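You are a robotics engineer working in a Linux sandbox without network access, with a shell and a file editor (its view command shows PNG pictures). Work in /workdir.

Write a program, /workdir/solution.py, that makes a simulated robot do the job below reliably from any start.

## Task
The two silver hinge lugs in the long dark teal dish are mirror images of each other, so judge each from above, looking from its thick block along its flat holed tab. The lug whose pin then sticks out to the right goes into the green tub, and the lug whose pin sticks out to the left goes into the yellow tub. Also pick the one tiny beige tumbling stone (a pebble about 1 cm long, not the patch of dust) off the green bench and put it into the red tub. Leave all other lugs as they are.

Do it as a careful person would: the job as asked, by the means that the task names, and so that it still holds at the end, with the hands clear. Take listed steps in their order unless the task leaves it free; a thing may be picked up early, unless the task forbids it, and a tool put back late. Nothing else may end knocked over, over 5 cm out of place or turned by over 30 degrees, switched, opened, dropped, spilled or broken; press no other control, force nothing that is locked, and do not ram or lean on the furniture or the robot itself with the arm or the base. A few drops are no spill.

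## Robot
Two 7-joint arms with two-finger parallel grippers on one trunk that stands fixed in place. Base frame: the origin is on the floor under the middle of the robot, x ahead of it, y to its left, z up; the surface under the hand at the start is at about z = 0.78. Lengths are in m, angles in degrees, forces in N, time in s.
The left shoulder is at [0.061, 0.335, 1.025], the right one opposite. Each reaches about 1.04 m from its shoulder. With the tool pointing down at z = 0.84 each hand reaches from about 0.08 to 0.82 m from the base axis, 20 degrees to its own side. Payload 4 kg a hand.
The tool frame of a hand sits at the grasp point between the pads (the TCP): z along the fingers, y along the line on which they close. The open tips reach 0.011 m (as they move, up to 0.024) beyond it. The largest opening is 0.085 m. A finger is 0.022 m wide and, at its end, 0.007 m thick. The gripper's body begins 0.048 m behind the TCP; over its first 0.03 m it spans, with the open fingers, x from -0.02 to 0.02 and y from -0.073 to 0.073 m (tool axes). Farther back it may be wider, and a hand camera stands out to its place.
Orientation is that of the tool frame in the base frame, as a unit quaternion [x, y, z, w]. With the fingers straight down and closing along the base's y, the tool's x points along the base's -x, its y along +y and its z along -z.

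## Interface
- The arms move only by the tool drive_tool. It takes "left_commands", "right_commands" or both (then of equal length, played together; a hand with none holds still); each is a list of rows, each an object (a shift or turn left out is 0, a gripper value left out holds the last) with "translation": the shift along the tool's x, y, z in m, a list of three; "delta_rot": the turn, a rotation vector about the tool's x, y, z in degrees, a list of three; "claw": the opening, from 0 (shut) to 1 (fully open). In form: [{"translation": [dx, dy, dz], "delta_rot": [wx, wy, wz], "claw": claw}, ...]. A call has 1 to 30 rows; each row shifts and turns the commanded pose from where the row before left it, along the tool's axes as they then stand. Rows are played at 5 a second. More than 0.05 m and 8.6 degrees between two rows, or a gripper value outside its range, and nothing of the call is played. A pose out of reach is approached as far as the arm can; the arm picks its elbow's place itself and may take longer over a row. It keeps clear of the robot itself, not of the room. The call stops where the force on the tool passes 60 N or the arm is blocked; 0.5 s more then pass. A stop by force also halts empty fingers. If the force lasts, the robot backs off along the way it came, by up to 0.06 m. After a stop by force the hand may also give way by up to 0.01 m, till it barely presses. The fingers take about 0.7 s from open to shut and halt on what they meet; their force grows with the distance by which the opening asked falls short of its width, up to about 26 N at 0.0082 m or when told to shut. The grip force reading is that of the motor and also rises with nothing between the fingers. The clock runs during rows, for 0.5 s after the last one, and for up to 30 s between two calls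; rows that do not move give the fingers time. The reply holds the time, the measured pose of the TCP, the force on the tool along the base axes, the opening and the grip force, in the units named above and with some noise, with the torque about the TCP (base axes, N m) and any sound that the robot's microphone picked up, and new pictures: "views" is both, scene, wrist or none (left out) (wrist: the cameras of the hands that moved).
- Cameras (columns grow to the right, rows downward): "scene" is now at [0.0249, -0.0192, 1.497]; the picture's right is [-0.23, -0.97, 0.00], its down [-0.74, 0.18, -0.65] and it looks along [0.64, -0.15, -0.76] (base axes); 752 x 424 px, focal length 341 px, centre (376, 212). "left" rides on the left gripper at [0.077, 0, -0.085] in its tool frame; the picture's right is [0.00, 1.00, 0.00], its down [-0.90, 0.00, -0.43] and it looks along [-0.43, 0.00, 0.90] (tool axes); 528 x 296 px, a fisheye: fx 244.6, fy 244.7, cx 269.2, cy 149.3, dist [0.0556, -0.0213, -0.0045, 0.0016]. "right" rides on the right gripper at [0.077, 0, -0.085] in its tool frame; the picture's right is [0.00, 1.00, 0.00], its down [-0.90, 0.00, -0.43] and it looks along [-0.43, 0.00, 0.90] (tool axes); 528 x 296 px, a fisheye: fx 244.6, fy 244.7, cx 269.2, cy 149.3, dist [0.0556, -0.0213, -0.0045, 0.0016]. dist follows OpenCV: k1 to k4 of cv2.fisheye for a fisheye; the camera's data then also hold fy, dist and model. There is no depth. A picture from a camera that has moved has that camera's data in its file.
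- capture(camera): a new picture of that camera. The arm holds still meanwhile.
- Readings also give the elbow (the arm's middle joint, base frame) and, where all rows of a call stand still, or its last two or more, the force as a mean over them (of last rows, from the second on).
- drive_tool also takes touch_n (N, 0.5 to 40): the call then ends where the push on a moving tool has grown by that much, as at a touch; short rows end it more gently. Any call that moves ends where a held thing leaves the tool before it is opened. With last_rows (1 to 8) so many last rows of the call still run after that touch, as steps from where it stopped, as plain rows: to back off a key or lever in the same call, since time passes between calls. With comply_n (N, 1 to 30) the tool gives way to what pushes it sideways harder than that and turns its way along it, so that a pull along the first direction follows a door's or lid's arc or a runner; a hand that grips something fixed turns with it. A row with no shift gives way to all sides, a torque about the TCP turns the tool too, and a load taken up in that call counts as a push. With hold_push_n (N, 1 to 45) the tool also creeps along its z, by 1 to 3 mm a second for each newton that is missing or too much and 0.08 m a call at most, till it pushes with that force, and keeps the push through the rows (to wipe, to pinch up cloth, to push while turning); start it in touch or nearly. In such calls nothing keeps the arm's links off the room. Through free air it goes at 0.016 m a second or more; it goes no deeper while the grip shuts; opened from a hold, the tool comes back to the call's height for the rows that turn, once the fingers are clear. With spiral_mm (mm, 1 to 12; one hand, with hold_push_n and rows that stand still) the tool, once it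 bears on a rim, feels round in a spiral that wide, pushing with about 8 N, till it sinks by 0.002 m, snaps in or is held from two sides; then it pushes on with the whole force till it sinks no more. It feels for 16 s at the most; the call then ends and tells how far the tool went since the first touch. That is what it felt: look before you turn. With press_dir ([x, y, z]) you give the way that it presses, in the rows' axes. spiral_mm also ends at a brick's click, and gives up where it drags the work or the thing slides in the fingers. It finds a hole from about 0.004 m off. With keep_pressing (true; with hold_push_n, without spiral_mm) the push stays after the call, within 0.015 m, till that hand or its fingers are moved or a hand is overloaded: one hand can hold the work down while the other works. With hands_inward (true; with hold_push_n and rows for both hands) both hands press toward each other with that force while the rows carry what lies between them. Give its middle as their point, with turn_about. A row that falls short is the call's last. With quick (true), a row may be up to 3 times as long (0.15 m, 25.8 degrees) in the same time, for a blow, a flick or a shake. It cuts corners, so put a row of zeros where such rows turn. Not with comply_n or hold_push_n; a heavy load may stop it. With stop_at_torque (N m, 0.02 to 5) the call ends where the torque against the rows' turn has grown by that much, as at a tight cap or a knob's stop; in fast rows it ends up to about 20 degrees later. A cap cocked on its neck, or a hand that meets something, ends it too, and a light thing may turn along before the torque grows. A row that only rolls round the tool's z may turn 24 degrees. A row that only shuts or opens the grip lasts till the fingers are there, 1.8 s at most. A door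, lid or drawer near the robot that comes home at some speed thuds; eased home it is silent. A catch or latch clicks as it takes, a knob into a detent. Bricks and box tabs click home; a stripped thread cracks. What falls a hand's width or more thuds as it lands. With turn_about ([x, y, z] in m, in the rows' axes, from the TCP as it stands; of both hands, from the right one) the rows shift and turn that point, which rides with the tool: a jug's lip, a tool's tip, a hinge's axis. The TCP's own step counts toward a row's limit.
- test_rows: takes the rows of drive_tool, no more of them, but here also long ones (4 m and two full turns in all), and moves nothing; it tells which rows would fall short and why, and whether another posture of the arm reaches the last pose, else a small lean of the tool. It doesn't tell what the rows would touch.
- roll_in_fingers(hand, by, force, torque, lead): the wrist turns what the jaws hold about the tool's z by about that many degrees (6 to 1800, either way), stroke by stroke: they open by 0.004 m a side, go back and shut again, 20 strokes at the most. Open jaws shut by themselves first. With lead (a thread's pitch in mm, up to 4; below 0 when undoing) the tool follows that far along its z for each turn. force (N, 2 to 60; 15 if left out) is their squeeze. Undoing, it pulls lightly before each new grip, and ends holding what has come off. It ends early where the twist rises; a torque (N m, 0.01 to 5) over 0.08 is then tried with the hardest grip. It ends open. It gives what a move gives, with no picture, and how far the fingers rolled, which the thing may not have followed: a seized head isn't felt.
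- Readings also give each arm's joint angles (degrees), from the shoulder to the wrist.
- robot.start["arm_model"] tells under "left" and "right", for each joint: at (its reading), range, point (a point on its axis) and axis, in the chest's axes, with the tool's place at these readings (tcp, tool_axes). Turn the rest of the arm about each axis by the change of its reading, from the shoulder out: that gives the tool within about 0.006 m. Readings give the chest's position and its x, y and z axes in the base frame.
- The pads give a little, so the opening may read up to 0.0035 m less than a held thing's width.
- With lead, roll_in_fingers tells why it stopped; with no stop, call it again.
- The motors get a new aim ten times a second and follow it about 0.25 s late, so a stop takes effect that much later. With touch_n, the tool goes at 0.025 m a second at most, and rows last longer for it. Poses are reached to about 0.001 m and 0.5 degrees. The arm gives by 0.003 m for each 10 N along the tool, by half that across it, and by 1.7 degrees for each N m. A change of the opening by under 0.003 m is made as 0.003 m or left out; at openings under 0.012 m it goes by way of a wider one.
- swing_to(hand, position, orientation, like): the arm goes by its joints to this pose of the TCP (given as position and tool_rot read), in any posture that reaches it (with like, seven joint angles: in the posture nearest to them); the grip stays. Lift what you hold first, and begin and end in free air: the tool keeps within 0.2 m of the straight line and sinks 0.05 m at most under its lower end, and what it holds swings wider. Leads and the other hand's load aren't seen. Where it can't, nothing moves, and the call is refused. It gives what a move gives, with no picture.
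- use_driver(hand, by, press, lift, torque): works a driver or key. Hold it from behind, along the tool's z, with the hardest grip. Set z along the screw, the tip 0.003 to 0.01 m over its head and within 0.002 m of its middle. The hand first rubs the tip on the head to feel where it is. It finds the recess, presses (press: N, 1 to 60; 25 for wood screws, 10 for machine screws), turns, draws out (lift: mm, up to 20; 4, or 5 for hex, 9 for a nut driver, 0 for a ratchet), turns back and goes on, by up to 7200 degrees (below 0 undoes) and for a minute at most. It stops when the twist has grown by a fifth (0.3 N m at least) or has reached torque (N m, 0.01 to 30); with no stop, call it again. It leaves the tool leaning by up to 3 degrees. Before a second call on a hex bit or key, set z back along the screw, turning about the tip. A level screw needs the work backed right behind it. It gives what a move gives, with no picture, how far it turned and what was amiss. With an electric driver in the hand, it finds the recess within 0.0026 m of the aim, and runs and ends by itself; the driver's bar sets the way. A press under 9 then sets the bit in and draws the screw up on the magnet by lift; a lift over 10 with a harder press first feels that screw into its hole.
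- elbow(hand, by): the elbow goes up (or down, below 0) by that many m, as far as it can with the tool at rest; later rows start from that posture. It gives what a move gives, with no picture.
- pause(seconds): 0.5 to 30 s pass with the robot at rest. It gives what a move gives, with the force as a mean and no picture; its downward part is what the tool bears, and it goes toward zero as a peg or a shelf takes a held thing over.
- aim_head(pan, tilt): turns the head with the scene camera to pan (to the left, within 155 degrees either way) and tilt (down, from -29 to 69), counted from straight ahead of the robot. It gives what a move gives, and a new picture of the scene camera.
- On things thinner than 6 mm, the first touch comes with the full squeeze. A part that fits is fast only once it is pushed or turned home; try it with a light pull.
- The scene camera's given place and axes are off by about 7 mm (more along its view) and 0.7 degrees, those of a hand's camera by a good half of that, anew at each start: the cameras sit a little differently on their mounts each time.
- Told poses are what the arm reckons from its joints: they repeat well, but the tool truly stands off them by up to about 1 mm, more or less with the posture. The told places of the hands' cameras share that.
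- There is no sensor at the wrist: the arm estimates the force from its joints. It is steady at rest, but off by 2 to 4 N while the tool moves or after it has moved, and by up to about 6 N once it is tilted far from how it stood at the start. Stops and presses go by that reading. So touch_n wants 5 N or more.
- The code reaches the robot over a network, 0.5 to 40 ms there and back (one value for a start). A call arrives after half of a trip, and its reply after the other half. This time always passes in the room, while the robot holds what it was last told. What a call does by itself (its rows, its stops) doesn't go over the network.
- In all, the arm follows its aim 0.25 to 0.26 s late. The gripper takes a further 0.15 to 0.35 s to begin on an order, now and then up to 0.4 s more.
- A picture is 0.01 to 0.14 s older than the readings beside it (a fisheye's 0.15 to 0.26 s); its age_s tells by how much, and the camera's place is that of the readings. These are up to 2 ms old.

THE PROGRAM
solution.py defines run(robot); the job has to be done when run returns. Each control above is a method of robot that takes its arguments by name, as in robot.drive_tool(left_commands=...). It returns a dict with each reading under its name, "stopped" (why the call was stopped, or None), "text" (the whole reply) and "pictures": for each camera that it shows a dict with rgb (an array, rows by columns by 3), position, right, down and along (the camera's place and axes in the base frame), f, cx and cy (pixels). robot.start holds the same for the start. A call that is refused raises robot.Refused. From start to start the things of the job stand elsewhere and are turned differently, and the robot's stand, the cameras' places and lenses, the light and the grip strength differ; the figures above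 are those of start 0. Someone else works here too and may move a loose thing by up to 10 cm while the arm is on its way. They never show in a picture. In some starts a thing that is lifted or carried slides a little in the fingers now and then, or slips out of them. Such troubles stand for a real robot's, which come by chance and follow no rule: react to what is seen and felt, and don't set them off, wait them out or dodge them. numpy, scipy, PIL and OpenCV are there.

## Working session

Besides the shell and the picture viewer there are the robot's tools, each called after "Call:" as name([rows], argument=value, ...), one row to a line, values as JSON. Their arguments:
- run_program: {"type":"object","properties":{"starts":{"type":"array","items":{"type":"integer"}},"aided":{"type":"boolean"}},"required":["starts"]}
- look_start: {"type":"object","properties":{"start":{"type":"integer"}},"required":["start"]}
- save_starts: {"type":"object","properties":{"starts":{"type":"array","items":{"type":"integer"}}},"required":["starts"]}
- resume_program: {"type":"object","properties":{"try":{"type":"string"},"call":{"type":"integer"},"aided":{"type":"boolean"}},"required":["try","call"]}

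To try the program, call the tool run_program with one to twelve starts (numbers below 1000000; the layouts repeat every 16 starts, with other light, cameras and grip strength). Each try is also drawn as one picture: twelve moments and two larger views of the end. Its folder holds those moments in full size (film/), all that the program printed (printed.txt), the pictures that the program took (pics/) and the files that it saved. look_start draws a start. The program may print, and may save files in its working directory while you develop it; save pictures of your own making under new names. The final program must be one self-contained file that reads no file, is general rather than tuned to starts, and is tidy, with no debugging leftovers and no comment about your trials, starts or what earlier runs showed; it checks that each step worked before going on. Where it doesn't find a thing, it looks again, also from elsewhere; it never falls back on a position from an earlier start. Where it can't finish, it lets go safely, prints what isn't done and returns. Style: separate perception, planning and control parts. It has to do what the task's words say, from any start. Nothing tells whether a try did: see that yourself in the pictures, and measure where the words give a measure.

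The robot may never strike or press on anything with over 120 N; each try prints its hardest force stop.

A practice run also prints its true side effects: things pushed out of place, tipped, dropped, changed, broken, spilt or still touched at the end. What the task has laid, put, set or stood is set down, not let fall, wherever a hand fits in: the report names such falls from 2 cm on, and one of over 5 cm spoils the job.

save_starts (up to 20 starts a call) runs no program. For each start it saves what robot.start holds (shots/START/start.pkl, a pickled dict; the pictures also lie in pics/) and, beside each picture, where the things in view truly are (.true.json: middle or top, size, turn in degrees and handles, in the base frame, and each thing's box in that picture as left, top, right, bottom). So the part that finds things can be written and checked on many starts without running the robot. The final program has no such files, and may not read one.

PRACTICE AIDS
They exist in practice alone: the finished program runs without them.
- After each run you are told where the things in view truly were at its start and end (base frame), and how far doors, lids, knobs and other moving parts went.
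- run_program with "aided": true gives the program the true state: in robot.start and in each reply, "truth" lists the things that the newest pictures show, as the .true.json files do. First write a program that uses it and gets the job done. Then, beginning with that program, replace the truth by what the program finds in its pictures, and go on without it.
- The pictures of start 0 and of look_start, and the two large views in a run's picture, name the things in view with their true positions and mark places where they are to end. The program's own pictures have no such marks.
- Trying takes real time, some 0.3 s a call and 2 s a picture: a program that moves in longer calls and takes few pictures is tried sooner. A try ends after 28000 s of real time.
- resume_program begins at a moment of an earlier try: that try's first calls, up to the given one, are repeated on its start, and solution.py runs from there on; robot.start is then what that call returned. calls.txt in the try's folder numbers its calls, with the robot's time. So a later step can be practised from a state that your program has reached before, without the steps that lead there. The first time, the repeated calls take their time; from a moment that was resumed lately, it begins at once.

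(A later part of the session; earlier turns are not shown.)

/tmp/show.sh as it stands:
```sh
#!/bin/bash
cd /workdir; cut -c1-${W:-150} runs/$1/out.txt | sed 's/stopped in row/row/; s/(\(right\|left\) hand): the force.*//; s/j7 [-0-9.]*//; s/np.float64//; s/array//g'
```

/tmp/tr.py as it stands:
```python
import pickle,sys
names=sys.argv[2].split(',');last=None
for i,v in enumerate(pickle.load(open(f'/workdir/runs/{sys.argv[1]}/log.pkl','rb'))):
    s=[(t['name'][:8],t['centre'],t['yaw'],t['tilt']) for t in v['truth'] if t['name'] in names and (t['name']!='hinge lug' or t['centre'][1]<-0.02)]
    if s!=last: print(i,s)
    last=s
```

Call:
run_program(starts=[220,221,222,223,224,225,226,227], aided=true)

```text
start 220: the program ran to its end; ended at 248 s after 400 calls; force stops 0; side effects: none; picture: runs/027_start220/film.png
truly, at the start (base frame, m): hinge lug middle [0.605, -0.27, 0.792], turned -90.0 degrees; good tub middle [0.77, -0.13, 0.807], turned -90.0 degrees; mirrored hinge lug middle [0.615, -0.33, 0.792], turned -90.0 degrees; mirror tub middle [0.79, -0.357, 0.807], turned 45.0 degrees; scrap tub middle [0.575, 0.17, 0.807], turned -90.0 degrees; dark teal weighing dish middle [0.61, -0.29, 0.802], turned -90.0 degrees
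truly, at the end (base frame, m): good tub middle [0.77, -0.13, 0.807], turned -90.0 degrees; mirrored hinge lug middle [0.806, -0.369, 0.792], turned -131.0 degrees; mirror tub middle [0.79, -0.357, 0.807], turned 45.0 degrees; tumbling stone middle [0.564, 0.143, 0.787], turned -95.0 degrees; scrap tub middle [0.576, 0.142, 0.807], turned -91.0 degrees; hinge lug middle [0.603, 0.391, 0.799], turned -160.0 degrees; hinge lug middle [0.58, 0.388, 0.788], turned 67.0 degrees; hinge lug middle [0.574, 0.468, 0.788], turned -108.0 degrees; hinge lug middle [0.584, 0.397, 0.792], turned -84.0 degrees; hinge lug middle [0.591, 0.421, 0.794], turned 119.0 degrees; hinge lug middle [0.588, 0.383, 0.794], turned 135.0 degrees; hinge lug middle [0.617, 0.407, 0.807], turned 88.0 degrees; hinge lug middle [0.599, 0.448, 0.79], turned 70.0 degrees; hinge lug middle [0.606, 0.413, 0.788], turned 98.0 degrees; hinge lug middle [0.599, 0.477, 0.79], turned 64.0 degrees; hinge lug middle [0.615, 0.378, 0.79], turned -74.0 degrees
truly, parts that move: count key slides from 0 (shut) to 5 (open) mm: -0 at the start, -0 to -0 on the way, -0 at the end
the lug with its pin to the right: it slipped out of the fingers
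the lug with its pin to the left: it slipped out of the fingers
the stone: it slipped out of the fingers
the stone: the fingers had no room, so the red tub was drawn aside
Done: set the lug with its pin to the right down in the green tub
Done: set the lug with its pin to the left down in the yellow tub
Done: set the stone down in the red tub

start 221: the program ran to its end; ended at 217 s after 173 calls; force stops 0; side effects: none; picture: runs/027_start221/film.png
truly, at the start (base frame, m): hinge lug middle [0.605, -0.22, 0.792], turned -90.0 degrees; good tub middle [0.77, -0.08, 0.807], turned -90.0 degrees; mirrored hinge lug middle [0.615, -0.28, 0.792], turned -90.0 degrees; mirror tub middle [0.768, -0.371, 0.807], turned 121.0 degrees; scrap tub middle [0.575, 0.22, 0.807], turned -90.0 degrees; dark teal weighing dish middle [0.61, -0.24, 0.802], turned -90.0 degrees; hinge lug middle [0.675, 0.148, 0.798], turned -35.0 degrees; hinge lug middle [0.679, 0.13, 0.793], turned -19.0 degrees; hinge lug middle [0.676, 0.16, 0.788], turned -56.0 degrees; hinge lug middle [0.69, 0.087, 0.808], turned 80.0 degrees; hinge lug middle [0.689, 0.118, 0.8], turned 131.0 degrees; hinge lug middle [0.689, 0.183, 0.794], turned -132.0 degrees; hinge lug middle [0.686, 0.118, 0.79], turned -140.0 degrees; hinge lug middle [0.701, 0.16, 0.796], turned 23.0 degrees; hinge lug middle [0.707, 0.132, 0.808], turned 140.0 degrees; hinge lug middle [0.688, 0.061, 0.808], turned 158.0 degrees
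truly, at the end (base frame, m): good tub middle [0.77, -0.08, 0.807], turned -90.0 degrees; mirrored hinge lug middle [0.739, -0.46, 0.792], turned -150.0 degrees; mirror tub middle [0.741, -0.456, 0.807], turned 122.0 degrees; tumbling stone middle [0.578, 0.218, 0.788], turned -16.0 degrees; scrap tub middle [0.575, 0.22, 0.807], turned -90.0 degrees; hinge lug middle [0.603, 0.441, 0.799], turned -160.0 degrees; hinge lug middle [0.58, 0.438, 0.788], turned 67.0 degrees; hinge lug middle [0.584, 0.447, 0.792], turned -84.0 degrees; hinge lug middle [0.588, 0.433, 0.794], turned 135.0 degrees; hinge lug middle [0.591, 0.471, 0.794], turned 119.0 degrees; hinge lug middle [0.617, 0.457, 0.807], turned 88.0 degrees; hinge lug middle [0.574, 0.518, 0.788], turned -108.0 degrees; hinge lug middle [0.606, 0.463, 0.788], turned 98.0 degrees; hinge lug middle [0.615, 0.428, 0.79], turned -74.0 degrees; hinge lug middle [0.627, 0.448, 0.793], turned 38.0 degrees; hinge lug middle [0.599, 0.498, 0.79], turned 70.0 degrees
truly, parts that move: count key slides from 0 (shut) to 5 (open) mm: -0 at the start, -0 to -0 on the way, -0 at the end; reset key slides from 0 (shut) to 5 (open) mm: -0 at the start, -0 to -0 on the way, -0 at the end
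the lug with its pin to the right: it slipped out of the fingers
the lug with its pin to the left: it slipped out of the fingers
the stone: it slipped out of the fingers
Done: set the lug with its pin to the right down in the green tub
Done: set the lug with its pin to the left down in the yellow tub
Done: set the stone down in the red tub

start 222: the program ran to its end; ended at 198 s after 156 calls; force stops 0; side effects: none; picture: runs/027_start222/film.png
truly, at the start (base frame, m): hinge lug middle [0.605, -0.27, 0.792], turned -90.0 degrees; good tub middle [0.77, -0.13, 0.807], turned -90.0 degrees; mirrored hinge lug middle [0.615, -0.33, 0.792], turned -90.0 degrees; mirror tub middle [0.77, -0.31, 0.807], turned -90.0 degrees; scrap tub middle [0.575, 0.17, 0.807], turned -90.0 degrees; dark teal weighing dish middle [0.61, -0.29, 0.802], turned -90.0 degrees; hinge lug middle [0.675, 0.098, 0.798], turned -35.0 degrees; hinge lug middle [0.679, 0.08, 0.793], turned -19.0 degrees; hinge lug middle [0.676, 0.11, 0.788], turned -56.0 degrees; hinge lug middle [0.689, 0.068, 0.8], turned 131.0 degrees; hinge lug middle [0.69, 0.037, 0.808], turned 80.0 degrees; hinge lug middle [0.689, 0.133, 0.794], turned -132.0 degrees; hinge lug middle [0.701, 0.11, 0.796], turned 23.0 degrees; hinge lug middle [0.686, 0.068, 0.79], turned -140.0 degrees; hinge lug middle [0.707, 0.082, 0.808], turned 140.0 degrees; hinge lug middle [0.713, 0.109, 0.793], turned 137.0 degrees
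truly, at the end (base frame, m): 
truly, parts that move: count key slides from 0 (shut) to 5 (open) mm: -0 at the start, -0 to -0 on the way, -0 at the end
the lug with its pin to the right: it slipped out of the fingers
the lug with its pin to the left: it slipped out of the fingers
the stone: it slipped out of the fingers
Done: set the lug with its pin to the right down in the green tub
Done: set the lug with its pin to the left down in the yellow tub
Done: set the stone down in the red tub

start 223: the program ran to its end; ended at 253 s after 211 calls; force stops 0; side effects: lug heap was pushed out of place; lug heap was pushed out of place; stone was dropped, not set down; tumbling stone was let fall 7 cm into its place; picture: runs/027_start223/film.png
truly, at the start (base frame, m): hinge lug middle [0.605, -0.27, 0.792], turned -90.0 degrees; good tub middle [0.77, -0.13, 0.807], turned -90.0 degrees; mirrored hinge lug middle [0.615, -0.33, 0.792], turned -90.0 degrees; mirror tub middle [0.782, -0.413, 0.807], turned 140.0 degrees; scrap tub middle [0.575, 0.17, 0.807], turned -90.0 degrees; hinge lug middle [0.675, 0.098, 0.798], turned -35.0 degrees; hinge lug middle [0.69, 0.037, 0.808], turned 80.0 degrees; hinge lug middle [0.679, 0.08, 0.793], turned -19.0 degrees; hinge lug middle [0.689, 0.068, 0.8], turned 131.0 degrees; hinge lug middle [0.688, 0.011, 0.808], turned 158.0 degrees; hinge lug middle [0.686, 0.068, 0.79], turned -140.0 degrees; hinge lug middle [0.68, 0.026, 0.781], turned 114.0 degrees; hinge lug middle [0.707, 0.082, 0.808], turned 140.0 degrees; hinge lug middle [0.694, 0.014, 0.802], turned 34.0 degrees; hinge lug middle [0.689, 0.133, 0.794], turned -132.0 degrees; hinge lug middle [0.712, 0.045, 0.803], turned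 97.0 degrees
truly, at the end (base frame, m): good tub middle [0.77, -0.13, 0.807], turned -90.0 degrees; mirrored hinge lug middle [0.815, -0.395, 0.794], turned 47.0 degrees; mirror tub middle [0.794, -0.38, 0.807], turned 142.0 degrees; tumbling stone middle [0.72, 0.253, 0.784], turned 33.0 degrees; scrap tub middle [0.575, 0.17, 0.807], turned -90.0 degrees; hinge lug middle [0.603, 0.391, 0.799], turned -160.0 degrees; hinge lug middle [0.58, 0.388, 0.788], turned 67.0 degrees; hinge lug middle [0.584, 0.397, 0.792], turned -84.0 degrees; hinge lug middle [0.591, 0.421, 0.794], turned 119.0 degrees; hinge lug middle [0.574, 0.468, 0.788], turned -108.0 degrees; hinge lug middle [0.588, 0.383, 0.794], turned 135.0 degrees; hinge lug middle [0.617, 0.407, 0.807], turned 88.0 degrees; hinge lug middle [0.599, 0.448, 0.79], turned 70.0 degrees; hinge lug middle [0.606, 0.413, 0.788], turned 98.0 degrees; hinge lug middle [0.599, 0.477, 0.79], turned 64.0 degrees; hinge lug middle [0.615, 0.378, 0.79], turned -74.0 degrees
truly, parts that move: count key slides from 0 (shut) to 5 (open) mm: -0 at the start, -0 to -0 on the way, -0 at the end; reset key slides from 0 (shut) to 5 (open) mm: -0 at the start, -0 to -0 on the way, -0 at the end
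the lug with its pin to the right: it slipped out of the fingers
the lug with its pin to the left: it slipped out of the fingers
the lug with its pin to the left: the fingers had no room, so the yellow tub was drawn aside
the stone: it slipped out of the fingers
the stone: the fingers shut to 0 mm, which is no good grip
the stone: the left hand has no clear way to the part
the stone: the left hand has no clear way to the part
the stone: the left hand has no clear way to the part
the stone: the left hand has no clear way to the part
the stone: the left hand has no clear way to the part
the stone: the left hand has no clear way to the part
the stone: the left hand has no clear way to the part
the stone: the left hand has no clear way to the part
Done: set the lug with its pin to the right down in the green tub
Done: set the lug with its pin to the left down in the yellow tub
NOT DONE: set the stone down in the red tub

start 224: the program ran to its end; ended at 1330 s after 1290 calls; force stops 0; side effects: dish teal was pushed out of place; lug mirror was dropped, not set down; stone was dropped, not set down; mirrored hinge lug was let fall 5 cm into its place; tumbling stone was let fall 8 cm into its place; picture: runs/027_start224/film.png
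truly, at the start (base frame, m): hinge lug middle [0.605, -0.32, 0.792], turned -90.0 degrees; good tub middle [0.77, -0.18, 0.807], turned -90.0 degrees; mirrored hinge lug middle [0.615, -0.38, 0.792], turned -90.0 degrees; mirror tub middle [0.766, -0.371, 0.807], turned -25.0 degrees; scrap tub middle [0.575, 0.12, 0.807], turned -90.0 degrees; dark teal weighing dish middle [0.61, -0.34, 0.802], turned -90.0 degrees; hinge lug middle [0.675, 0.048, 0.798], turned -35.0 degrees; hinge lug middle [0.679, 0.03, 0.793], turned -19.0 degrees; hinge lug middle [0.676, 0.06, 0.788], turned -56.0 degrees; hinge lug middle [0.69, -0.013, 0.808], turned 80.0 degrees; hinge lug middle [0.689, 0.018, 0.8], turned 131.0 degrees; hinge lug middle [0.689, 0.083, 0.794], turned -132.0 degrees; hinge lug middle [0.701, 0.06, 0.796], turned 23.0 degrees; hinge lug middle [0.707, 0.032, 0.808], turned 140.0 degrees; hinge lug middle [0.686, 0.018, 0.79], turned -140.0 degrees; hinge lug middle [0.713, 0.059, 0.793], turned 137.0 degrees
truly, at the end (base frame, m): hinge lug middle [0.757, -0.182, 0.789], turned -149.0 degrees; good tub middle [0.77, -0.18, 0.807], turned -90.0 degrees; mirrored hinge lug middle [0.655, -0.389, 0.788], turned -92.0 degrees; mirror tub middle [0.79, -0.378, 0.807], turned -27.0 degrees; tumbling stone middle [0.614, 0.143, 0.787], turned -44.0 degrees; scrap tub middle [0.575, 0.12, 0.807], turned -90.0 degrees; hinge lug middle [0.574, 0.418, 0.788], turned -108.0 degrees; dark teal weighing dish middle [0.61, -0.423, 0.809], turned -13.0 degrees; hinge lug middle [0.591, 0.371, 0.794], turned 119.0 degrees; hinge lug middle [0.603, 0.341, 0.799], turned -160.0 degrees; hinge lug middle [0.58, 0.338, 0.788], turned 67.0 degrees; hinge lug middle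 [0.584, 0.347, 0.792], turned -84.0 degrees; hinge lug middle [0.599, 0.427, 0.79], turned 64.0 degrees; hinge lug middle [0.599, 0.398, 0.79], turned 70.0 degrees; hinge lug middle [0.617, 0.357, 0.807], turned 88.0 degrees; hinge lug middle [0.588, 0.333, 0.794], turned 135.0 degrees
truly, parts that move: count key slides from 0 (shut) to 5 (open) mm: -0 at the start, -0 to -0 on the way, -0 at the end; reset key slides from 0 (shut) to 5 (open) mm: -0 at the start, -0 to -0 on the way, -0 at the end; power key slides from 0 (shut) to 2 (open) mm: -0 at the start, -0 to -0 on the way, -0 at the end
the lug with its pin to the right: it slipped out of the fingers
the lug with its pin to the left: it slipped out of the fingers
the lug with its pin to the left: the fingers had no room, so the yellow tub was drawn aside
the lug with its pin to the left: the fingers shut to 0 mm, which is no good grip
the lug with its pin to the left: the yellow tub was not found
the lug with its pin to the left: the yellow tub was not found
the lug with its pin to the left: the yellow tub was not found
the lug with its pin to the left: the yellow tub was not found
the lug with its pin to the left: the yellow tub was not found
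the lug with its pin to the left: the yellow tub was not found
the lug with its pin to the left: the yellow tub was not found
the stone: it slipped out of the fingers
the stone: it was not found
the stone: it was not found
the stone: it was not found
the stone: the fingers had no room, so the stone was drawn aside
the stone: it was not found
the stone: it was not found
the stone: the fingers had no room, so the stone was drawn aside
the stone: it was not found
the stone: it was not found
Done: set the lug with its pin to the right down in the green tub
NOT DONE: set the lug with its pin to the left down in the yellow tub
NOT DONE: set the stone down in the red tub

start 225: the program ran to its end; ended at 218 s after 174 calls; force stops 0; side effects: none; picture: runs/027_start225/film.png
truly, at the start (base frame, m): hinge lug middle [0.605, -0.27, 0.792], turned -90.0 degrees; good tub middle [0.77, -0.13, 0.807], turned -90.0 degrees; mirrored hinge lug middle [0.615, -0.33, 0.792], turned -90.0 degrees; mirror tub middle [0.79, -0.352, 0.807], turned 80.0 degrees; scrap tub middle [0.575, 0.17, 0.807], turned -90.0 degrees; dark teal weighing dish middle [0.61, -0.29, 0.802], turned -90.0 degrees; hinge lug middle [0.675, 0.098, 0.798], turned -35.0 degrees; hinge lug middle [0.679, 0.08, 0.793], turned -19.0 degrees; hinge lug middle [0.676, 0.11, 0.788], turned -56.0 degrees; hinge lug middle [0.689, 0.133, 0.794], turned -132.0 degrees; hinge lug middle [0.689, 0.068, 0.8], turned 131.0 degrees; hinge lug middle [0.69, 0.037, 0.808], turned 80.0 degrees; pinless hinge lug middle [0.69, 0.098, 0.793], turned 93.0 degrees; hinge lug middle [0.701, 0.11, 0.796], turned 23.0 degrees; hinge lug middle [0.686, 0.068, 0.79], turned -140.0 degrees;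 hinge lug middle [0.707, 0.082, 0.808], turned 140.0 degrees
truly, at the end (base frame, m): good tub middle [0.77, -0.13, 0.807], turned -90.0 degrees; mirrored hinge lug middle [0.8, -0.35, 0.786], turned -40.0 degrees; mirror tub middle [0.79, -0.352, 0.807], turned 80.0 degrees; tumbling stone middle [0.571, 0.172, 0.787], turned -174.0 degrees; scrap tub middle [0.575, 0.17, 0.807], turned -90.0 degrees; hinge lug middle [0.603, 0.391, 0.799], turned -160.0 degrees; hinge lug middle [0.58, 0.388, 0.788], turned 67.0 degrees; hinge lug middle [0.574, 0.468, 0.788], turned -108.0 degrees; hinge lug middle [0.584, 0.397, 0.792], turned -84.0 degrees; hinge lug middle [0.591, 0.421, 0.794], turned 119.0 degrees; hinge lug middle [0.588, 0.383, 0.794], turned 135.0 degrees; hinge lug middle [0.617, 0.407, 0.807], turned 88.0 degrees; hinge lug middle [0.599, 0.448, 0.79], turned 70.0 degrees; hinge lug middle [0.606, 0.413, 0.788], turned 98.0 degrees; hinge lug middle [0.599, 0.477, 0.79], turned 64.0 degrees; dark teal weighing dish middle [0.575, -0.287, 0.802], turned -77.0 degrees
truly, parts that move: count key slides from 0 (shut) to 5 (open) mm: -0 at the start, -0 to -0 on the way, -0 at the end; reset key slides from 0 (shut) to 5 (open) mm: -0 at the start, -0 to -0 on the way, -0 at the end
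the lug with its pin to the right: it slipped out of the fingers
the lug with its pin to the right: the fingers had no room, so the dish was drawn aside
the lug with its pin to the left: it slipped out of the fingers
the stone: it slipped out of the fingers
Done: set the lug with its pin to the right down in the green tub
Done: set the lug with its pin to the left down in the yellow tub
Done: set the stone down in the red tub

start 226: the program ran to its end; ended at 235 s after 189 calls; force stops 0; side effects: none; picture: runs/027_start226/film.png
truly, at the start (base frame, m): hinge lug middle [0.605, -0.22, 0.792], turned -90.0 degrees; good tub middle [0.77, -0.08, 0.807], turned -90.0 degrees; mirrored hinge lug middle [0.615, -0.28, 0.792], turned -90.0 degrees; mirror tub middle [0.792, -0.316, 0.807], turned 24.0 degrees; scrap tub middle [0.575, 0.22, 0.807], turned -90.0 degrees; dark teal weighing dish middle [0.61, -0.24, 0.802], turned -90.0 degrees; hinge lug middle [0.675, 0.148, 0.798], turned -35.0 degrees; hinge lug middle [0.69, 0.087, 0.808], turned 80.0 degrees; hinge lug middle [0.679, 0.13, 0.793], turned -19.0 degrees; hinge lug middle [0.689, 0.118, 0.8], turned 131.0 degrees; hinge lug middle [0.676, 0.16, 0.788], turned -56.0 degrees; hinge lug middle [0.688, 0.061, 0.808], turned 158.0 degrees; hinge lug middle [0.68, 0.077, 0.781], turned 114.0 degrees; hinge lug middle [0.686, 0.118, 0.79], turned -140.0 degrees; hinge lug middle [0.707, 0.132, 0.808], turned 140.0 degrees; hinge lug middle [0.694, 0.064, 0.802], turned 34.0 degrees
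truly, at the end (base frame, m): hinge lug middle [0.769, -0.079, 0.794], turned 3.0 degrees; good tub middle [0.77, -0.08, 0.807], turned -90.0 degrees; mirrored hinge lug middle [0.797, -0.3, 0.794], turned -151.0 degrees; mirror tub middle [0.792, -0.316, 0.807], turned 24.0 degrees; tumbling stone middle [0.594, 0.162, 0.787], turned -126.0 degrees; scrap tub middle [0.597, 0.163, 0.807], turned -90.0 degrees; hinge lug middle [0.603, 0.441, 0.799], turned -160.0 degrees; hinge lug middle [0.58, 0.438, 0.788], turned 67.0 degrees; hinge lug middle [0.584, 0.447, 0.792], turned -84.0 degrees; hinge lug middle [0.588, 0.433, 0.794], turned 135.0 degrees; hinge lug middle [0.591, 0.472, 0.794], turned 119.0 degrees; hinge lug middle [0.617, 0.457, 0.807], turned 88.0 degrees; hinge lug middle [0.574, 0.518, 0.788], turned -108.0 degrees; hinge lug middle [0.606, 0.463, 0.788], turned 98.0 degrees; hinge lug middle [0.615, 0.429, 0.79], turned -74.0 degrees; hinge lug middle [0.599, 0.498, 0.79], turned 70.0 degrees
truly, parts that move: count key slides from 0 (shut) to 5 (open) mm: -0 at the start, -0 to -0 on the way, -0 at the end; reset key slides from 0 (shut) to 5 (open) mm: -0 at the start, -0 to -0 on the way, -0 at the end
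the lug with its pin to the right: it slipped out of the fingers
the lug with its pin to the left: it slipped out of the fingers
the stone: it slipped out of the fingers
the stone: it slipped out of the fingers
Done: set the lug with its pin to the right down in the green tub
Done: set the lug with its pin to the left down in the yellow tub
Done: set the stone down in the red tub

start 227: the program ran to its end; ended at 192 s after 156 calls; force stops 0; side effects: tub mirror was pushed out of place; picture: runs/027_start227/film.png
truly, at the start (base frame, m): hinge lug middle [0.605, -0.22, 0.792], turned -90.0 degrees; good tub middle [0.77, -0.08, 0.807], turned -90.0 degrees; mirrored hinge lug middle [0.615, -0.28, 0.792], turned -90.0 degrees; mirror tub middle [0.766, -0.304, 0.807], turned -127.0 degrees; scrap tub middle [0.575, 0.22, 0.807], turned -90.0 degrees; hinge lug middle [0.675, 0.148, 0.798], turned -35.0 degrees; hinge lug middle [0.679, 0.13, 0.793], turned -19.0 degrees; hinge lug middle [0.69, 0.087, 0.808], turned 80.0 degrees; dark teal weighing dish middle [0.61, -0.24, 0.802], turned -90.0 degrees; hinge lug middle [0.689, 0.118, 0.8], turned 131.0 degrees; hinge lug middle [0.688, 0.061, 0.808], turned 158.0 degrees; hinge lug middle [0.686, 0.118, 0.79], turned -140.0 degrees; hinge lug middle [0.689, 0.183, 0.794], turned -132.0 degrees; hinge lug middle [0.707, 0.132, 0.808], turned 140.0 degrees; hinge lug middle [0.68, 0.077, 0.781], turned 114.0 degrees; hinge lug middle [0.701, 0.16, 0.796], turned 23.0 degrees
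truly, at the end (base frame, m): hinge lug middle [0.766, -0.09, 0.792], turned -96.0 degrees; good tub middle [0.77, -0.08, 0.807], turned -90.0 degrees; mirrored hinge lug middle [0.771, -0.393, 0.798], turned 22.0 degrees; mirror tub middle [0.762, -0.398, 0.807], turned -126.0 degrees; tumbling stone middle [0.57, 0.221, 0.787], turned 22.0 degrees; scrap tub middle [0.575, 0.22, 0.807], turned -90.0 degrees; hinge lug middle [0.603, 0.441, 0.799], turned -160.0 degrees; hinge lug middle [0.58, 0.438, 0.788], turned 67.0 degrees; hinge lug middle [0.584, 0.447, 0.792], turned -84.0 degrees; hinge lug middle [0.588, 0.433, 0.794], turned 135.0 degrees; hinge lug middle [0.591, 0.472, 0.794], turned 119.0 degrees; hinge lug middle [0.617, 0.457, 0.807], turned 88.0 degrees; hinge lug middle [0.574, 0.518, 0.788], turned -108.0 degrees; hinge lug middle [0.606, 0.463, 0.788], turned 98.0 degrees; hinge lug middle [0.615, 0.429, 0.79], turned -74.0 degrees; hinge lug middle [0.627, 0.448, 0.793], turned 38.0 degrees
truly, parts that move: count key slides from 0 (shut) to 5 (open) mm: -0 at the start, -0 to -0 on the way, -0 at the end; reset key slides from 0 (shut) to 5 (open) mm: -0 at the start, -0 to -0 on the way, -0 at the end
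the lug with its pin to the right: it slipped out of the fingers
the lug with its pin to the left: it slipped out of the fingers
the stone: the fingers shut to 0 mm, which is no good grip
Done: set the lug with its pin to the right down in the green tub
Done: set the lug with its pin to the left down in the yellow tub
Done: set the stone down in the red tub
```

```bash
cd /workdir; python /tmp/tr.py 027_start224 "mirrored hinge lug,mirror tub,dark teal weighing dish" | cut -c1-200 | head -20; n=$(grep -n "plan_shifts" runs/027_start224/out.txt | head -1 | cut -d: -f1); W=200 /tmp/show.sh 027_start224 | sed -n "$((n-8)),$((n+62))p"
```

```text
0 [('mirrored', [0.615, -0.38, 0.792], -90.0, 0), ('mirror t', [0.766, -0.371, 0.807], -25.0, 0)]
1 [('mirrored', [0.615, -0.38, 0.792], -90.0, 0), ('mirror t', [0.766, -0.371, 0.807], -25.0, 0), ('dark tea', [0.61, -0.34, 0.802], -90.0, 0)]
5 [('mirrored', [0.615, -0.38, 0.792], -90.0, 0), ('mirror t', [0.766, -0.371, 0.807], -25.0, 0)]
6 [('mirrored', [0.612, -0.379, 0.792], -88.0, 0), ('mirror t', [0.766, -0.371, 0.807], -25.0, 0)]
8 [('mirrored', [0.612, -0.379, 0.792], -88.0, 0), ('mirror t', [0.766, -0.371, 0.807], -25.0, 0), ('dark tea', [0.606, -0.339, 0.802], -88.0, 0)]
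12 [('mirrored', [0.667, -0.363, 0.794], -18.0, 90), ('mirror t', [0.766, -0.371, 0.807], -25.0, 0), ('dark tea', [0.606, -0.339, 0.802], -88.0, 0)]
14 [('mirrored', [0.667, -0.363, 0.794], -18.0, 90), ('mirror t', [0.787, -0.38, 0.807], -25.0, 0), ('dark tea', [0.606, -0.339, 0.802], -88.0, 0)]
17 [('mirrored', [0.652, -0.389, 0.788], -74.0, 2), ('mirror t', [0.787, -0.38, 0.807], -25.0, 0), ('dark tea', [0.605, -0.34, 0.802], -88.0, 0)]
21 [('mirrored', [0.655, -0.389, 0.788], -92.0, 0), ('mirror t', [0.789, -0.38, 0.808], -26.0, 1), ('dark tea', [0.79, -0.322, 0.868], -117.0, 22)]
22 [('mirrored', [0.655, -0.389, 0.788], -92.0, 0), ('mirror t', [0.789, -0.38, 0.807], -26.0, 0), ('dark tea', [0.714, -0.394, 0.962], -31.0, 23)]
23 [('mirrored', [0.655, -0.389, 0.788], -92.0, 0), ('mirror t', [0.789, -0.38, 0.807], -26.0, 0), ('dark tea', [0.715, -0.271, 0.964], -31.0, 24)]
24 [('mirrored', [0.655, -0.389, 0.788], -92.0, 0), ('mirror t', [0.789, -0.38, 0.807], -26.0, 0), ('dark tea', [0.711, -0.522, 0.965], -15.0, 23)]
25 [('mirrored', [0.655, -0.389, 0.788], -92.0, 0), ('mirror t', [0.789, -0.38, 0.807], -26.0, 0), ('dark tea', [0.721, -0.404, 0.966], -15.0, 21)]
26 [('mirrored', [0.655, -0.389, 0.788], -92.0, 0), ('mirror t', [0.789, -0.38, 0.807], -26.0, 0), ('dark tea', [0.799, -0.353, 0.964], -91.0, 38)]
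27 [('mirrored', [0.655, -0.389, 0.788], -92.0, 0), ('mirror t', [0.789, -0.38, 0.807], -26.0, 0), ('dark tea', [0.624, -0.357, 0.977], -90.0, 14)]
28 [('mirrored', [0.655, -0.389, 0.788], -92.0, 0), ('mirror t', [0.789, -0.38, 0.807], -26.0, 0), ('dark tea', [0.714, -0.393, 0.965], -31.0, 23)]
29 [('mirrored', [0.655, -0.389, 0.788], -92.0, 0), ('mirror t', [0.789, -0.38, 0.807], -26.0, 0), ('dark tea', [0.676, -0.378, 0.968], -30.0, 20)]
30 [('mirrored', [0.655, -0.389, 0.788], -92.0, 0), ('mirror t', [0.789, -0.38, 0.807], -26.0, 0), ('dark tea', [0.669, -0.548, 0.967], -30.0, 21)]
31 [('mirrored', [0.655, -0.389, 0.788], -92.0, 0), ('mirror t', [0.789, -0.38, 0.807], -26.0, 0), ('dark tea', [0.717, -0.394, 0.965], -30.0, 23)]
32 [('mirrored', [0.655, -0.389, 0.788], -92.0, 0), ('mirror t', [0.789, -0.38, 0.807], -26.0, 0), ('dark tea', [0.677, -0.206, 0.968], -30.0, 22)]
VIEW 12 [ 0.685 -0.37 ] yaw -15 lean 3 dis (0.605 -0.339) 92 f0.94 d3 | gre (0.769 -0.177) 92 f0.84 d11 | yel (0.759 -0.369) 155 f0.89 d6
   found lug (0.6667 -0.3643 0.780) yaw -161 23x20 s0.67 None
  drive r 6 None t 99.8 [0.7348, -0.2982, 0.8841] w 0.0221 F [-1.1, -1.2, -0.4]   
  drive r 3 None t 101.0 [0.7337, -0.2992, 0.8855] w 0.0221 F [-0.9, -1.5, -0.5]   
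VIEW 13 [ 0.667 -0.364] yaw -30 lean 0 dis (0.607 -0.336) 92 f0.93 d6 | gre (0.768 -0.178) 92 f0.83 d10 | yel (0.763 -0.368) -28 f0.65 d20
   found lug (0.6658 -0.3710 0.780) yaw 88 31x20 s0.71 None
   plan_grasps 0
   plan_drags 0 []
   plan_shifts [('yellow tub', ([ 0.75 , -0.368,  0.835]), ([ 0.08 , -0.037])), ('yellow tub', ([ 0.755, -0.369,  0.834]), ([0.028, 0.062])), ('dish', ([ 0.605, -0.339,  0.821
  drive r 1 None t 105.1 [0.7337, -0.2992, 0.8856] w 0.0 F [-0.9, -1.6, -0.5]   
  drive r 5 None t 106.7 [0.75, -0.3691, 0.8856] w 0.0 F [-1.3, -1.3, 0.9]   
  drive r 11 9 t 109.4 [0.7507, -0.3679, 0.8348] w 0.0 F [-2.4, -0.8, -0.8]   
  drive r 18 9 t 113.5 [0.828, -0.4057, 0.8344] w 0.0 F [-3.1, -1.2, -1.6]   
  drive r 1 9 t 114.5 [0.8311, -0.4053, 0.8355] w 0.0 F [-3.3, -1.9, -0.3]   
  drive r 5 None t 116.0 [0.8306, -0.4052, 0.8848] w 0.0 F [-1.9, -1.5, 0.4]   
PRINT the lug with its pin to the left: the fingers had no room, so the yellow tub was drawn aside
  drive r 7 None t 118.0 [0.6879, -0.3837, 0.9906] w 0.0 F [-1.2, -0.7, -0.2]   
  drive r 1 None t 119.1 [0.6879, -0.3837, 0.9906] w 0.0221 F [-1.2, -0.6, -0.2]   
VIEW 14 [ 0.666 -0.371] yaw -30 lean 0 dis (0.605 -0.339) 92 f0.95 d3 | gre (0.769 -0.176) 92 f0.83 d11 | yel (0.781 -0.377) 156 f0.90 d7
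   found lug (0.6653 -0.3635 0.780) yaw 163 20x21 s0.65 None
  drive r 6 None t 121.9 [0.7312, -0.2981, 0.8849] w 0.0221 F [-2.0, -2.4, -0.6]   
VIEW 15 [ 0.665 -0.363] yaw -30 lean 0 dis (0.607 -0.336) 92 f0.92 d6 | gre (0.768 -0.177) 92 f0.83 d10 | yel (0.781 -0.366) 50 f0.41 d36
   found lug (0.6665 -0.3717 0.780) yaw 92 31x21 s0.70 None
   plan_grasps 14 best [ 0.6705 -0.3715  0.8021] yaw 2 [0. 0.] open 0.043 cost 12.81 clear 0.003
  drive r 3 None t 125.3 [0.7311, -0.3042, 0.8843] w 0.0221 F [-1.3, -1.7, -0.5]   
VIEW 16 [ 0.666 -0.372] yaw -28 lean 0 dis (0.607 -0.336) 92 f0.88 d6 | gre (0.768 -0.177) 92 f0.84 d10 | yel (0.786 -0.382) 150 f0.45 d35
   found lug (0.6664 -0.3707 0.780) yaw 90 31x21 s0.72 None
   plan_grasps 4 best [ 0.6743 -0.3699  0.8057] yaw -15 [-2. -8.] open 0.045 cost 13.05 clear 0.004
  drive r 1 None t 128.6 [0.7311, -0.3041, 0.8843] w 0.0447 F [-1.3, -1.7, -0.5]   
  drive r 6 None t 130.3 [0.6746, -0.3702, 0.8857] w 0.0447 F [-2.0, -2.5, 1.2]   
  drive r 15 9 t 133.9 [0.6748, -0.3698, 0.8114] w 0.0447 F [-1.7, -0.5, 0.1]   
  drive r 13 5 t 136.7 [0.6747, -0.3699, 0.8057] w 0.0447 F [-2.5, -1.2, 1.3]  row 11 
   felt -0.0000
  drive r 3 None t 137.8 [0.6746, -0.3698, 0.8088] w 0.0447 F [-2.0, -0.5, -0.6]   
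  drive r 1 None t 139.1 [0.6745, -0.3698, 0.8087] w 0.0 F [-2.2, -0.5, -0.7]  row 1 (right hand): the held thing left the tool; the commanded  
  drive r 1 None t 140.6 [0.6745, -0.3698, 0.8086] w 0.0447 F [-2.2, -0.4, -0.6]   
PRINT the lug with its pin to the left: the fingers shut to 0 mm, which is no good grip
  drive r 6 None t 142.4 [0.6743, -0.3692, 0.8855] w 0.0447 F [-1.6, -0.5, 0.1]   
  drive r 5 None t 144.0 [0.6906, -0.3781, 0.9892] w 0.0447 F [-2.7, -0.9, 0.0]   
  drive r 1 None t 145.3 [0.6906, -0.3781, 0.9892] w 0.0216 F [-2.6, -0.8, -0.1]   
VIEW 17 [ 0.666 -0.371] yaw -15 lean 0 dis (0.605 -0.339) 91 f0.94 d3 | gre (0.769 -0.177) 92 f0.84 d11 | yel (0.781 -0.378) 157 f0.87 d7
   found 
  drive r 11 None t 148.9 [0.5473, -0.428, 0.9901] w 0.0216 F [-2.4, -0.6, -0.1]   
VIEW 18 [ 0.541 -0.404] yaw -75 lean 0 dis (0.604 -0.338) 91 f0.93 d4 | yel (0.796 -0.380) 159 f0.80 d15
   found lug (0.6205 -0.5033 0.780) yaw 153 36x16 s0.66 None
  drive r 8 None t 151.8 [0.7539, -0.3618, 0.9898] w 0.0216 F [-2.3, -1.2, -0.4]   
VIEW 19 [ 0.792 -0.337] yaw -75 lean 12 dis (0.608 -0.336) 92 f0.95 d5 | yel (0.785 -0.374) 154 f0.87 d5
   found lug (0.6503 -0.3853 0.780) yaw 95 25x18 s0.69 None
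  drive r 6 None t 154.3 [0.7344, -0.4094, 0.8849] w 0.0216 F [-3.3, -1.6, -0.5]   
VIEW 20 [ 0.65  -0.385] yaw -90 lean 3 dis (0.608 -0.336) 92 f0.86 d8 | yel (0.787 -0.376) 156 f0.80 d7
   found lug (0.6507 -0.3853 0.780) yaw 108 27x23 s0.84 None
   plan_grasps 32 best [ 0.6476 -0.3829  0.8071] yaw -87 [ 8. -7.] open 0.041 cost 11.48 clear 0.004
  drive r 1 None t 157.3 [0.7345, -0.4092, 0.8851] w 0.0407 F [-3.2, -1.6, -0.5]   
  drive r 5 None t 158.9 [0.6473, -0.3839, 0.8861] w 0.0407 F [-2.8, 0.4, 0.1]   
  drive r 3 None t 160.1 [0.6482, -0.3821, 0.8844] w 0.0407 F [-2.2, 0.0, -1.2]   
  drive r 15 9 t 163.6 [0.6477, -0.3832, 0.8127] w 0.0407 F [-2.1, -0.8, -0.5]   
  drive r 13 5 t 165.5 [0.6478, -0.3831, 0.8107] w 0.0407 F [-2.3, 0.0, 0.4]  row 7 
  drive r 3 None t 166.6 [0.6478, -0.3835, 0.8147] w 0.0407 F [-2.3, -1.6, -0.7]   
  drive r 15 5 t 168.9 [0.648, -0.3832, 0.8108] w 0.0407 F [-3.6, -1.0, 1.0]  row 9 
   felt 0.0037
  drive r 3 None t 170.1 [0.6478, -0.3831, 0.8139] w 0.0407 F [-2.8, -1.2, -1.5]   
  drive r 1 None t 171.4 [0.6456, -0.3831, 0.8204] w 0.0145 F [-6.7, 0.5, 11.6]   
  drive r 6 None t 173.2 [0.6461, -0.383, 0.8779] w 0.0097 F [-1.9, -0.6, -0.7]   
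  drive r 3 None t 174.3 [0.6454, -0.3835, 0.8853] w 0.0097 F [-3.4, -1.5, -0.9]   
   plan_set_downs 70 best [ 0.7967 -0.3757  0.8118] yaw -117 [12. -1.]
  drive r 10 None t 177.1 [0.7966, -0.3756, 0.8879] w 0.0097 F [-3.5, -1.8, 5.9]   
  drive r 3 None t 178.2 [0.797, -0.3749, 0.888] w 0.0097 F [-2.6, -1.5, 7.8]   
VIEW 21 [ 0.787 -0.376] yaw -117 lean 12 dis (0.762 -0.316) 60 f0.64 d17
  drive r 15 None t 182.1 [0.7629, -0.3873, 0.9836] w 0.0097 F [-1.6, -1.0, -0.5]   
  drive r 3 None t 183.3 [0.7635, -0.3857, 0.99] w 0.0097 F [-2.3, -1.2, -1.2]   
VIEW 22 [ 0.787 -0.376] yaw -30 lean 12 dis (0.782 -0.413) 151 f0.59 d21 | gre (0.772 -0.181) 90 f0.84 d9Exception ignored on flushing sys.stdout:
BrokenPipeError: [Errno 32] Broken pipe
```

```bash
cd /workdir && python /tmp/tr.py 027_start227 "mirrored hinge lug,mirror tub" | cut -c1-200 | head -20; grep -n "PRINT\|FORCED" runs/027_start227/out.txt
```

```text
0 [('mirrored', [0.615, -0.28, 0.792], -90.0, 0), ('mirror t', [0.766, -0.304, 0.807], -127.0, 0)]
12 [('mirrored', [0.711, -0.297, 0.794], 6.0, 90), ('mirror t', [0.762, -0.398, 0.807], -126.0, 0)]
14 [('mirrored', [0.758, -0.395, 0.874], 172.0, 96), ('mirror t', [0.762, -0.398, 0.807], -126.0, 0)]
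15 [('mirrored', [0.771, -0.393, 0.798], 22.0, 90), ('mirror t', [0.762, -0.398, 0.807], -126.0, 0)]
25:FORCED DROP 4
27:PRINT the lug with its pin to the right: it slipped out of the fingers
79:FORCED DROP 1
81:PRINT the lug with its pin to the left: it slipped out of the fingers
132:PRINT the stone: the fingers shut to 0 mm, which is no good grip
165:PRINT Done: set the lug with its pin to the right down in the green tub
166:PRINT Done: set the lug with its pin to the left down in the yellow tub
167:PRINT Done: set the stone down in the red tub
```

```bash
cd /workdir && W=170 /tmp/show.sh 027_start227 | sed -n '64,86p;118,134p'; python /tmp/tr.py 027_start227 "tumbling stone,scrap tub" | cut -c1-200 | head -8; echo ---223; python /tmp/tr.py 027_start223 "tumbling stone,scrap tub" | cut -c1-200 | head; n=$(grep -n "PRINT the stone: it slipped" runs/027_start223/out.txt | head -1 | cut -d: -f1); W=170 /tmp/show.sh 027_start223 | sed -n "$((n-5)),$((n+30))p"
```

```text
VIEW 10 [ 0.61  -0.272] yaw -0 lean 0 dis (0.608 -0.242) 90 f0.94 d3 | gre (0.767 -0.078) 92 f0.88 d13 | yel (0.766 -0.307) 56 f0.70 d17
   found lug (0.6091 -0.2724 0.784) yaw -87 28x21 s0.97 left
  drive r 5 None t 76.7 [0.6332, -0.2734, 0.8848] w 0.0206 F [1.0, 2.4, 0.5]   
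VIEW 11 [ 0.609 -0.272] yaw -0 lean 0 dis (0.607 -0.241) 90 f0.91 d4 | gre (0.765 -0.077) 91 f0.51 d50
   found lug (0.6092 -0.2711 0.784) yaw -90 28x21 s0.98 left
   plan_grasps 62 best [ 0.6092 -0.2711  0.8111] yaw 0 [0. 0.] open 0.022 cost 0.09 clear 0.013
  drive r 3 None t 78.6 [0.6093, -0.271, 0.8844] w 0.0206 F [1.2, 1.2, -0.3]   
  drive r 14 9 t 81.9 [0.609, -0.2709, 0.8176] w 0.0206 F [0.5, 2.2, -1.5]   
  drive r 14 5 t 84.4 [0.609, -0.2709, 0.811] w 0.0206 F [2.1, 1.1, 0.8]  row 10 
   felt -0.0001
  drive r 3 None t 85.5 [0.6093, -0.2711, 0.8123] w 0.0206 F [0.5, 2.8, -0.6]   
  drive r 1 None t 87.0 [0.6093, -0.2713, 0.8123] w 0.0101 F [0.7, 0.4, -1.0]   
  drive r 6 None t 88.8 [0.6095, -0.2711, 0.8853] w 0.0101 F [2.0, 2.8, -1.9]   
   plan_set_downs 82 best [ 0.7607 -0.3046  0.8101] yaw -45 [6. 0.]
  drive r 4 None t 90.5 [0.6851, -0.2872, 0.884] w 0.0259 F [1.3, 1.5, 0.1]   
FORCED DROP 1
  drive r 1 None t 91.6 [0.6846, -0.2874, 0.8844] w 0.0 F [1.7, 2.5, 0.4]   
PRINT the lug with its pin to the left: it slipped out of the fingers
  drive r 5 None t 93.2 [0.6978, -0.2941, 0.9901] w 0.0 F [-0.3, 1.2, -1.7]   
  drive r 1 None t 94.5 [0.6978, -0.2941, 0.9902] w 0.022 F [-0.3, 1.2, -1.5]   
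VIEW 12 [ 0.685 -0.287] yaw -15 lean 3 dis (0.610 -0.243) 90 f0.86 d3 | gre (0.766 -0.080) 92 f0.88 d11 | yel (0.763 -0.398) 53 f0.87 d8
   found lug (0.7135 -0.3007 0.780) yaw 138 25x22 s0.69 None
  drive r 5 None t 96.9 [0.7381, -0.3078, 0.8843] w 0.022 F [0.0, 1.7, -1.0]   
  drive l 3 None t 138.2 [0.5977, 0.2271, 0.9898] w 0.022 F [0.0, -1.0, -0.2]   
VIEW 17 [0.573 0.22 ] yaw 15 lean 0 red (0.573 0.220) 90 f0.83 d5
   found stone (0.5629 0.3889 0.780) yaw 142 10x9 s1.00 None
  drive l 7 None t 140.6 [0.5859, 0.3953, 0.8848] w 0.022 F [0.0, -0.6, -0.5]   
VIEW 18 [0.563 0.389] yaw 15 lean 0 red (0.573 0.220) 92 f0.89 d11
   found stone (0.5628 0.3896 0.780) yaw 153 10x8 s1.00 None
   plan_grasps 597 best [0.5628 0.3896 0.8041] yaw 33 [0. 0.] open 0.022 cost 0.91 clear 0.017
  drive l 5 None t 142.9 [0.5633, 0.3896, 0.8849] w 0.022 F [0.3, -0.8, -1.0]   
  drive l 15 9 t 146.4 [0.563, 0.3895, 0.8098] w 0.022 F [0.0, -1.1, 0.7]   
  drive l 13 5 t 149.1 [0.5635, 0.3893, 0.804] w 0.022 F [0.4, -0.4, 0.6]  row 11 
   felt -0.0001
  drive l 3 None t 150.2 [0.5632, 0.3895, 0.8054] w 0.022 F [0.4, -1.1, -0.6]   
  drive l 1 None t 151.5 [0.5645, 0.3895, 0.8097] w 0.0 F [0.7, 0.2, 7.0]   
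  drive l 1 None t 153.1 [0.5646, 0.3897, 0.8096] w 0.022 F [0.8, 0.0, -0.5]   
PRINT the stone: the fingers shut to 0 mm, which is no good grip
  drive l 6 None t 154.8 [0.5635, 0.3893, 0.8805] w 0.022 F [0.1, -0.7, -1.0]   
  drive l 3 None t 155.9 [0.5647, 0.3901, 0.8848] w 0.022 F [0.6, -0.9, -1.3]   
0 [('scrap tu', [0.575, 0.22, 0.807], -90.0, 0)]
18 [('tumbling', [0.564, 0.39, 0.783], -36.0, 0), ('scrap tu', [0.575, 0.22, 0.807], -90.0, 0)]
19 [('scrap tu', [0.575, 0.22, 0.807], -90.0, 0)]
20 [('tumbling', [0.564, 0.386, 0.783], 30.0, 0), ('scrap tu', [0.575, 0.22, 0.807], -90.0, 0)]
21 [('tumbling', [0.577, 0.225, 0.864], 22.0, 32), ('scrap tu', [0.575, 0.22, 0.807], -90.0, 0)]
22 [('tumbling', [0.57, 0.221, 0.787], 22.0, 0), ('scrap tu', [0.575, 0.22, 0.807], -90.0, 0)]
---223
0 [('tumbling', [0.696, 0.313, 0.783], 80.0, 0), ('scrap tu', [0.575, 0.17, 0.807], -90.0, 0)]
1 [('scrap tu', [0.575, 0.17, 0.807], -90.0, 0)]
20 [('tumbling', [0.696, 0.313, 0.783], 80.0, 0), ('scrap tu', [0.575, 0.17, 0.807], -90.0, 0)]
21 [('scrap tu', [0.575, 0.17, 0.807], -90.0, 0)]
22 [('tumbling', [0.717, 0.251, 0.783], 28.0, 61), ('scrap tu', [0.575, 0.17, 0.807], -90.0, 0)]
23 [('scrap tu', [0.575, 0.17, 0.807], -90.0, 0)]
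24 [('tumbling', [0.72, 0.253, 0.784], 33.0, 58), ('scrap tu', [0.575, 0.17, 0.807], -90.0, 0)]
25 [('scrap tu', [0.575, 0.17, 0.807], -90.0, 0)]
26 [('tumbling', [0.72, 0.253, 0.784], 33.0, 58), ('scrap tu', [0.575, 0.17, 0.807], -90.0, 0)]
27 [('scrap tu', [0.575, 0.17, 0.807], -90.0, 0)]
  drive l 6 None t 180.1 [0.6951, 0.3132, 0.8853] w 0.0065 F [0.2, 0.3, 0.8]   
   plan_set_downs 117 best [0.5745 0.171  0.8082] yaw 13 [ 0. -0.]
  drive l 4 None t 181.6 [0.6475, 0.2565, 0.8848] w 0.0259 F [-0.1, 0.1, -0.1]   
FORCED DROP 1
  drive l 1 None t 182.9 [0.6477, 0.2565, 0.8848] w 0.0 F [0.0, 0.2, -0.3]   
PRINT the stone: it slipped out of the fingers
  drive l 5 None t 184.5 [0.6709, 0.2621, 0.9899] w 0.0 F [-0.8, 0.7, -0.2]   
  drive l 1 None t 185.6 [0.6709, 0.2621, 0.99] w 0.022 F [-0.8, 0.8, -0.2]   
VIEW 21 [0.648 0.256] yaw 15 lean 0 red (0.578 0.174) 89 f0.83 d5
   found stone (0.7160 0.2507 0.780) yaw -146 9x7 s1.00 None
  drive l 6 None t 187.6 [0.7353, 0.2573, 0.8851] w 0.022 F [-0.8, -0.4, -0.4]   
VIEW 22 [0.716 0.251] yaw 15 lean 3 
   found stone (0.7165 0.2511 0.780) yaw -145 10x6 s1.00 None
   plan_grasps 6 best [0.7072 0.2555 0.8054] yaw -25 [ 6. -3.] open 0.016 cost 10.42 clear 0.004
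  drive l 1 None t 189.8 [0.7353, 0.2574, 0.8851] w 0.016 F [-0.8, -0.3, -0.5]   
  drive l 9 None t 192.1 [0.7072, 0.2565, 0.885] w 0.016 F [-0.3, 0.6, 0.7]   
  drive l 15 9 t 195.6 [0.7073, 0.2555, 0.8107] w 0.016 F [-1.3, 0.6, 1.0]   
  drive l 13 5 t 198.3 [0.7075, 0.2555, 0.8067] w 0.016 F [-1.8, 0.9, 2.9]  row 11 
   felt 0.0013
  drive l 3 None t 199.4 [0.7074, 0.2555, 0.8068] w 0.016 F [-1.5, 0.9, 2.2]   
  drive l 1 None t 204.9 [0.7079, 0.2554, 0.8089] w 0.0 F [-0.5, 1.3, 3.3]   
  drive l 1 None t 206.1 [0.7071, 0.2552, 0.8072] w 0.016 F [-0.7, 0.8, 0.9]   
PRINT the stone: the fingers shut to 0 mm, which is no good grip
  drive l 6 None t 207.8 [0.7073, 0.255, 0.8849] w 0.016 F [-1.0, 0.5, 0.4]   
  drive l 6 None t 209.5 [0.7192, 0.2538, 0.9906] w 0.016 F [-0.6, 0.3, -0.1]   
  drive l 1 None t 210.7 [0.7192, 0.2538, 0.9906] w 0.022 F [-0.6, 0.4, -0.1]   
VIEW 23 [0.716 0.251] yaw -0 lean 6 
   found stone (0.7208 0.2537 0.780) yaw -145 8x6 s0.56 None
  drive l 5 None t 212.5 [0.7407, 0.2543, 0.8841] w 0.022 F [-0.9, -0.6, 0.7]   
VIEW 24 [0.721 0.254] yaw -0 lean 3 
   found stone (0.7205 0.2533 0.780) yaw 46 9x6 s0.71 None
   plan_grasps 0
   plan_drags 0 []
   plan_shifts []
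PRINT the stone: the left hand has no clear way to the part
  drive l 5 None t 215.8 [0.7237, 0.2553, 0.9911] w 0.022 F [-0.6, 0.6, -0.2]   
```

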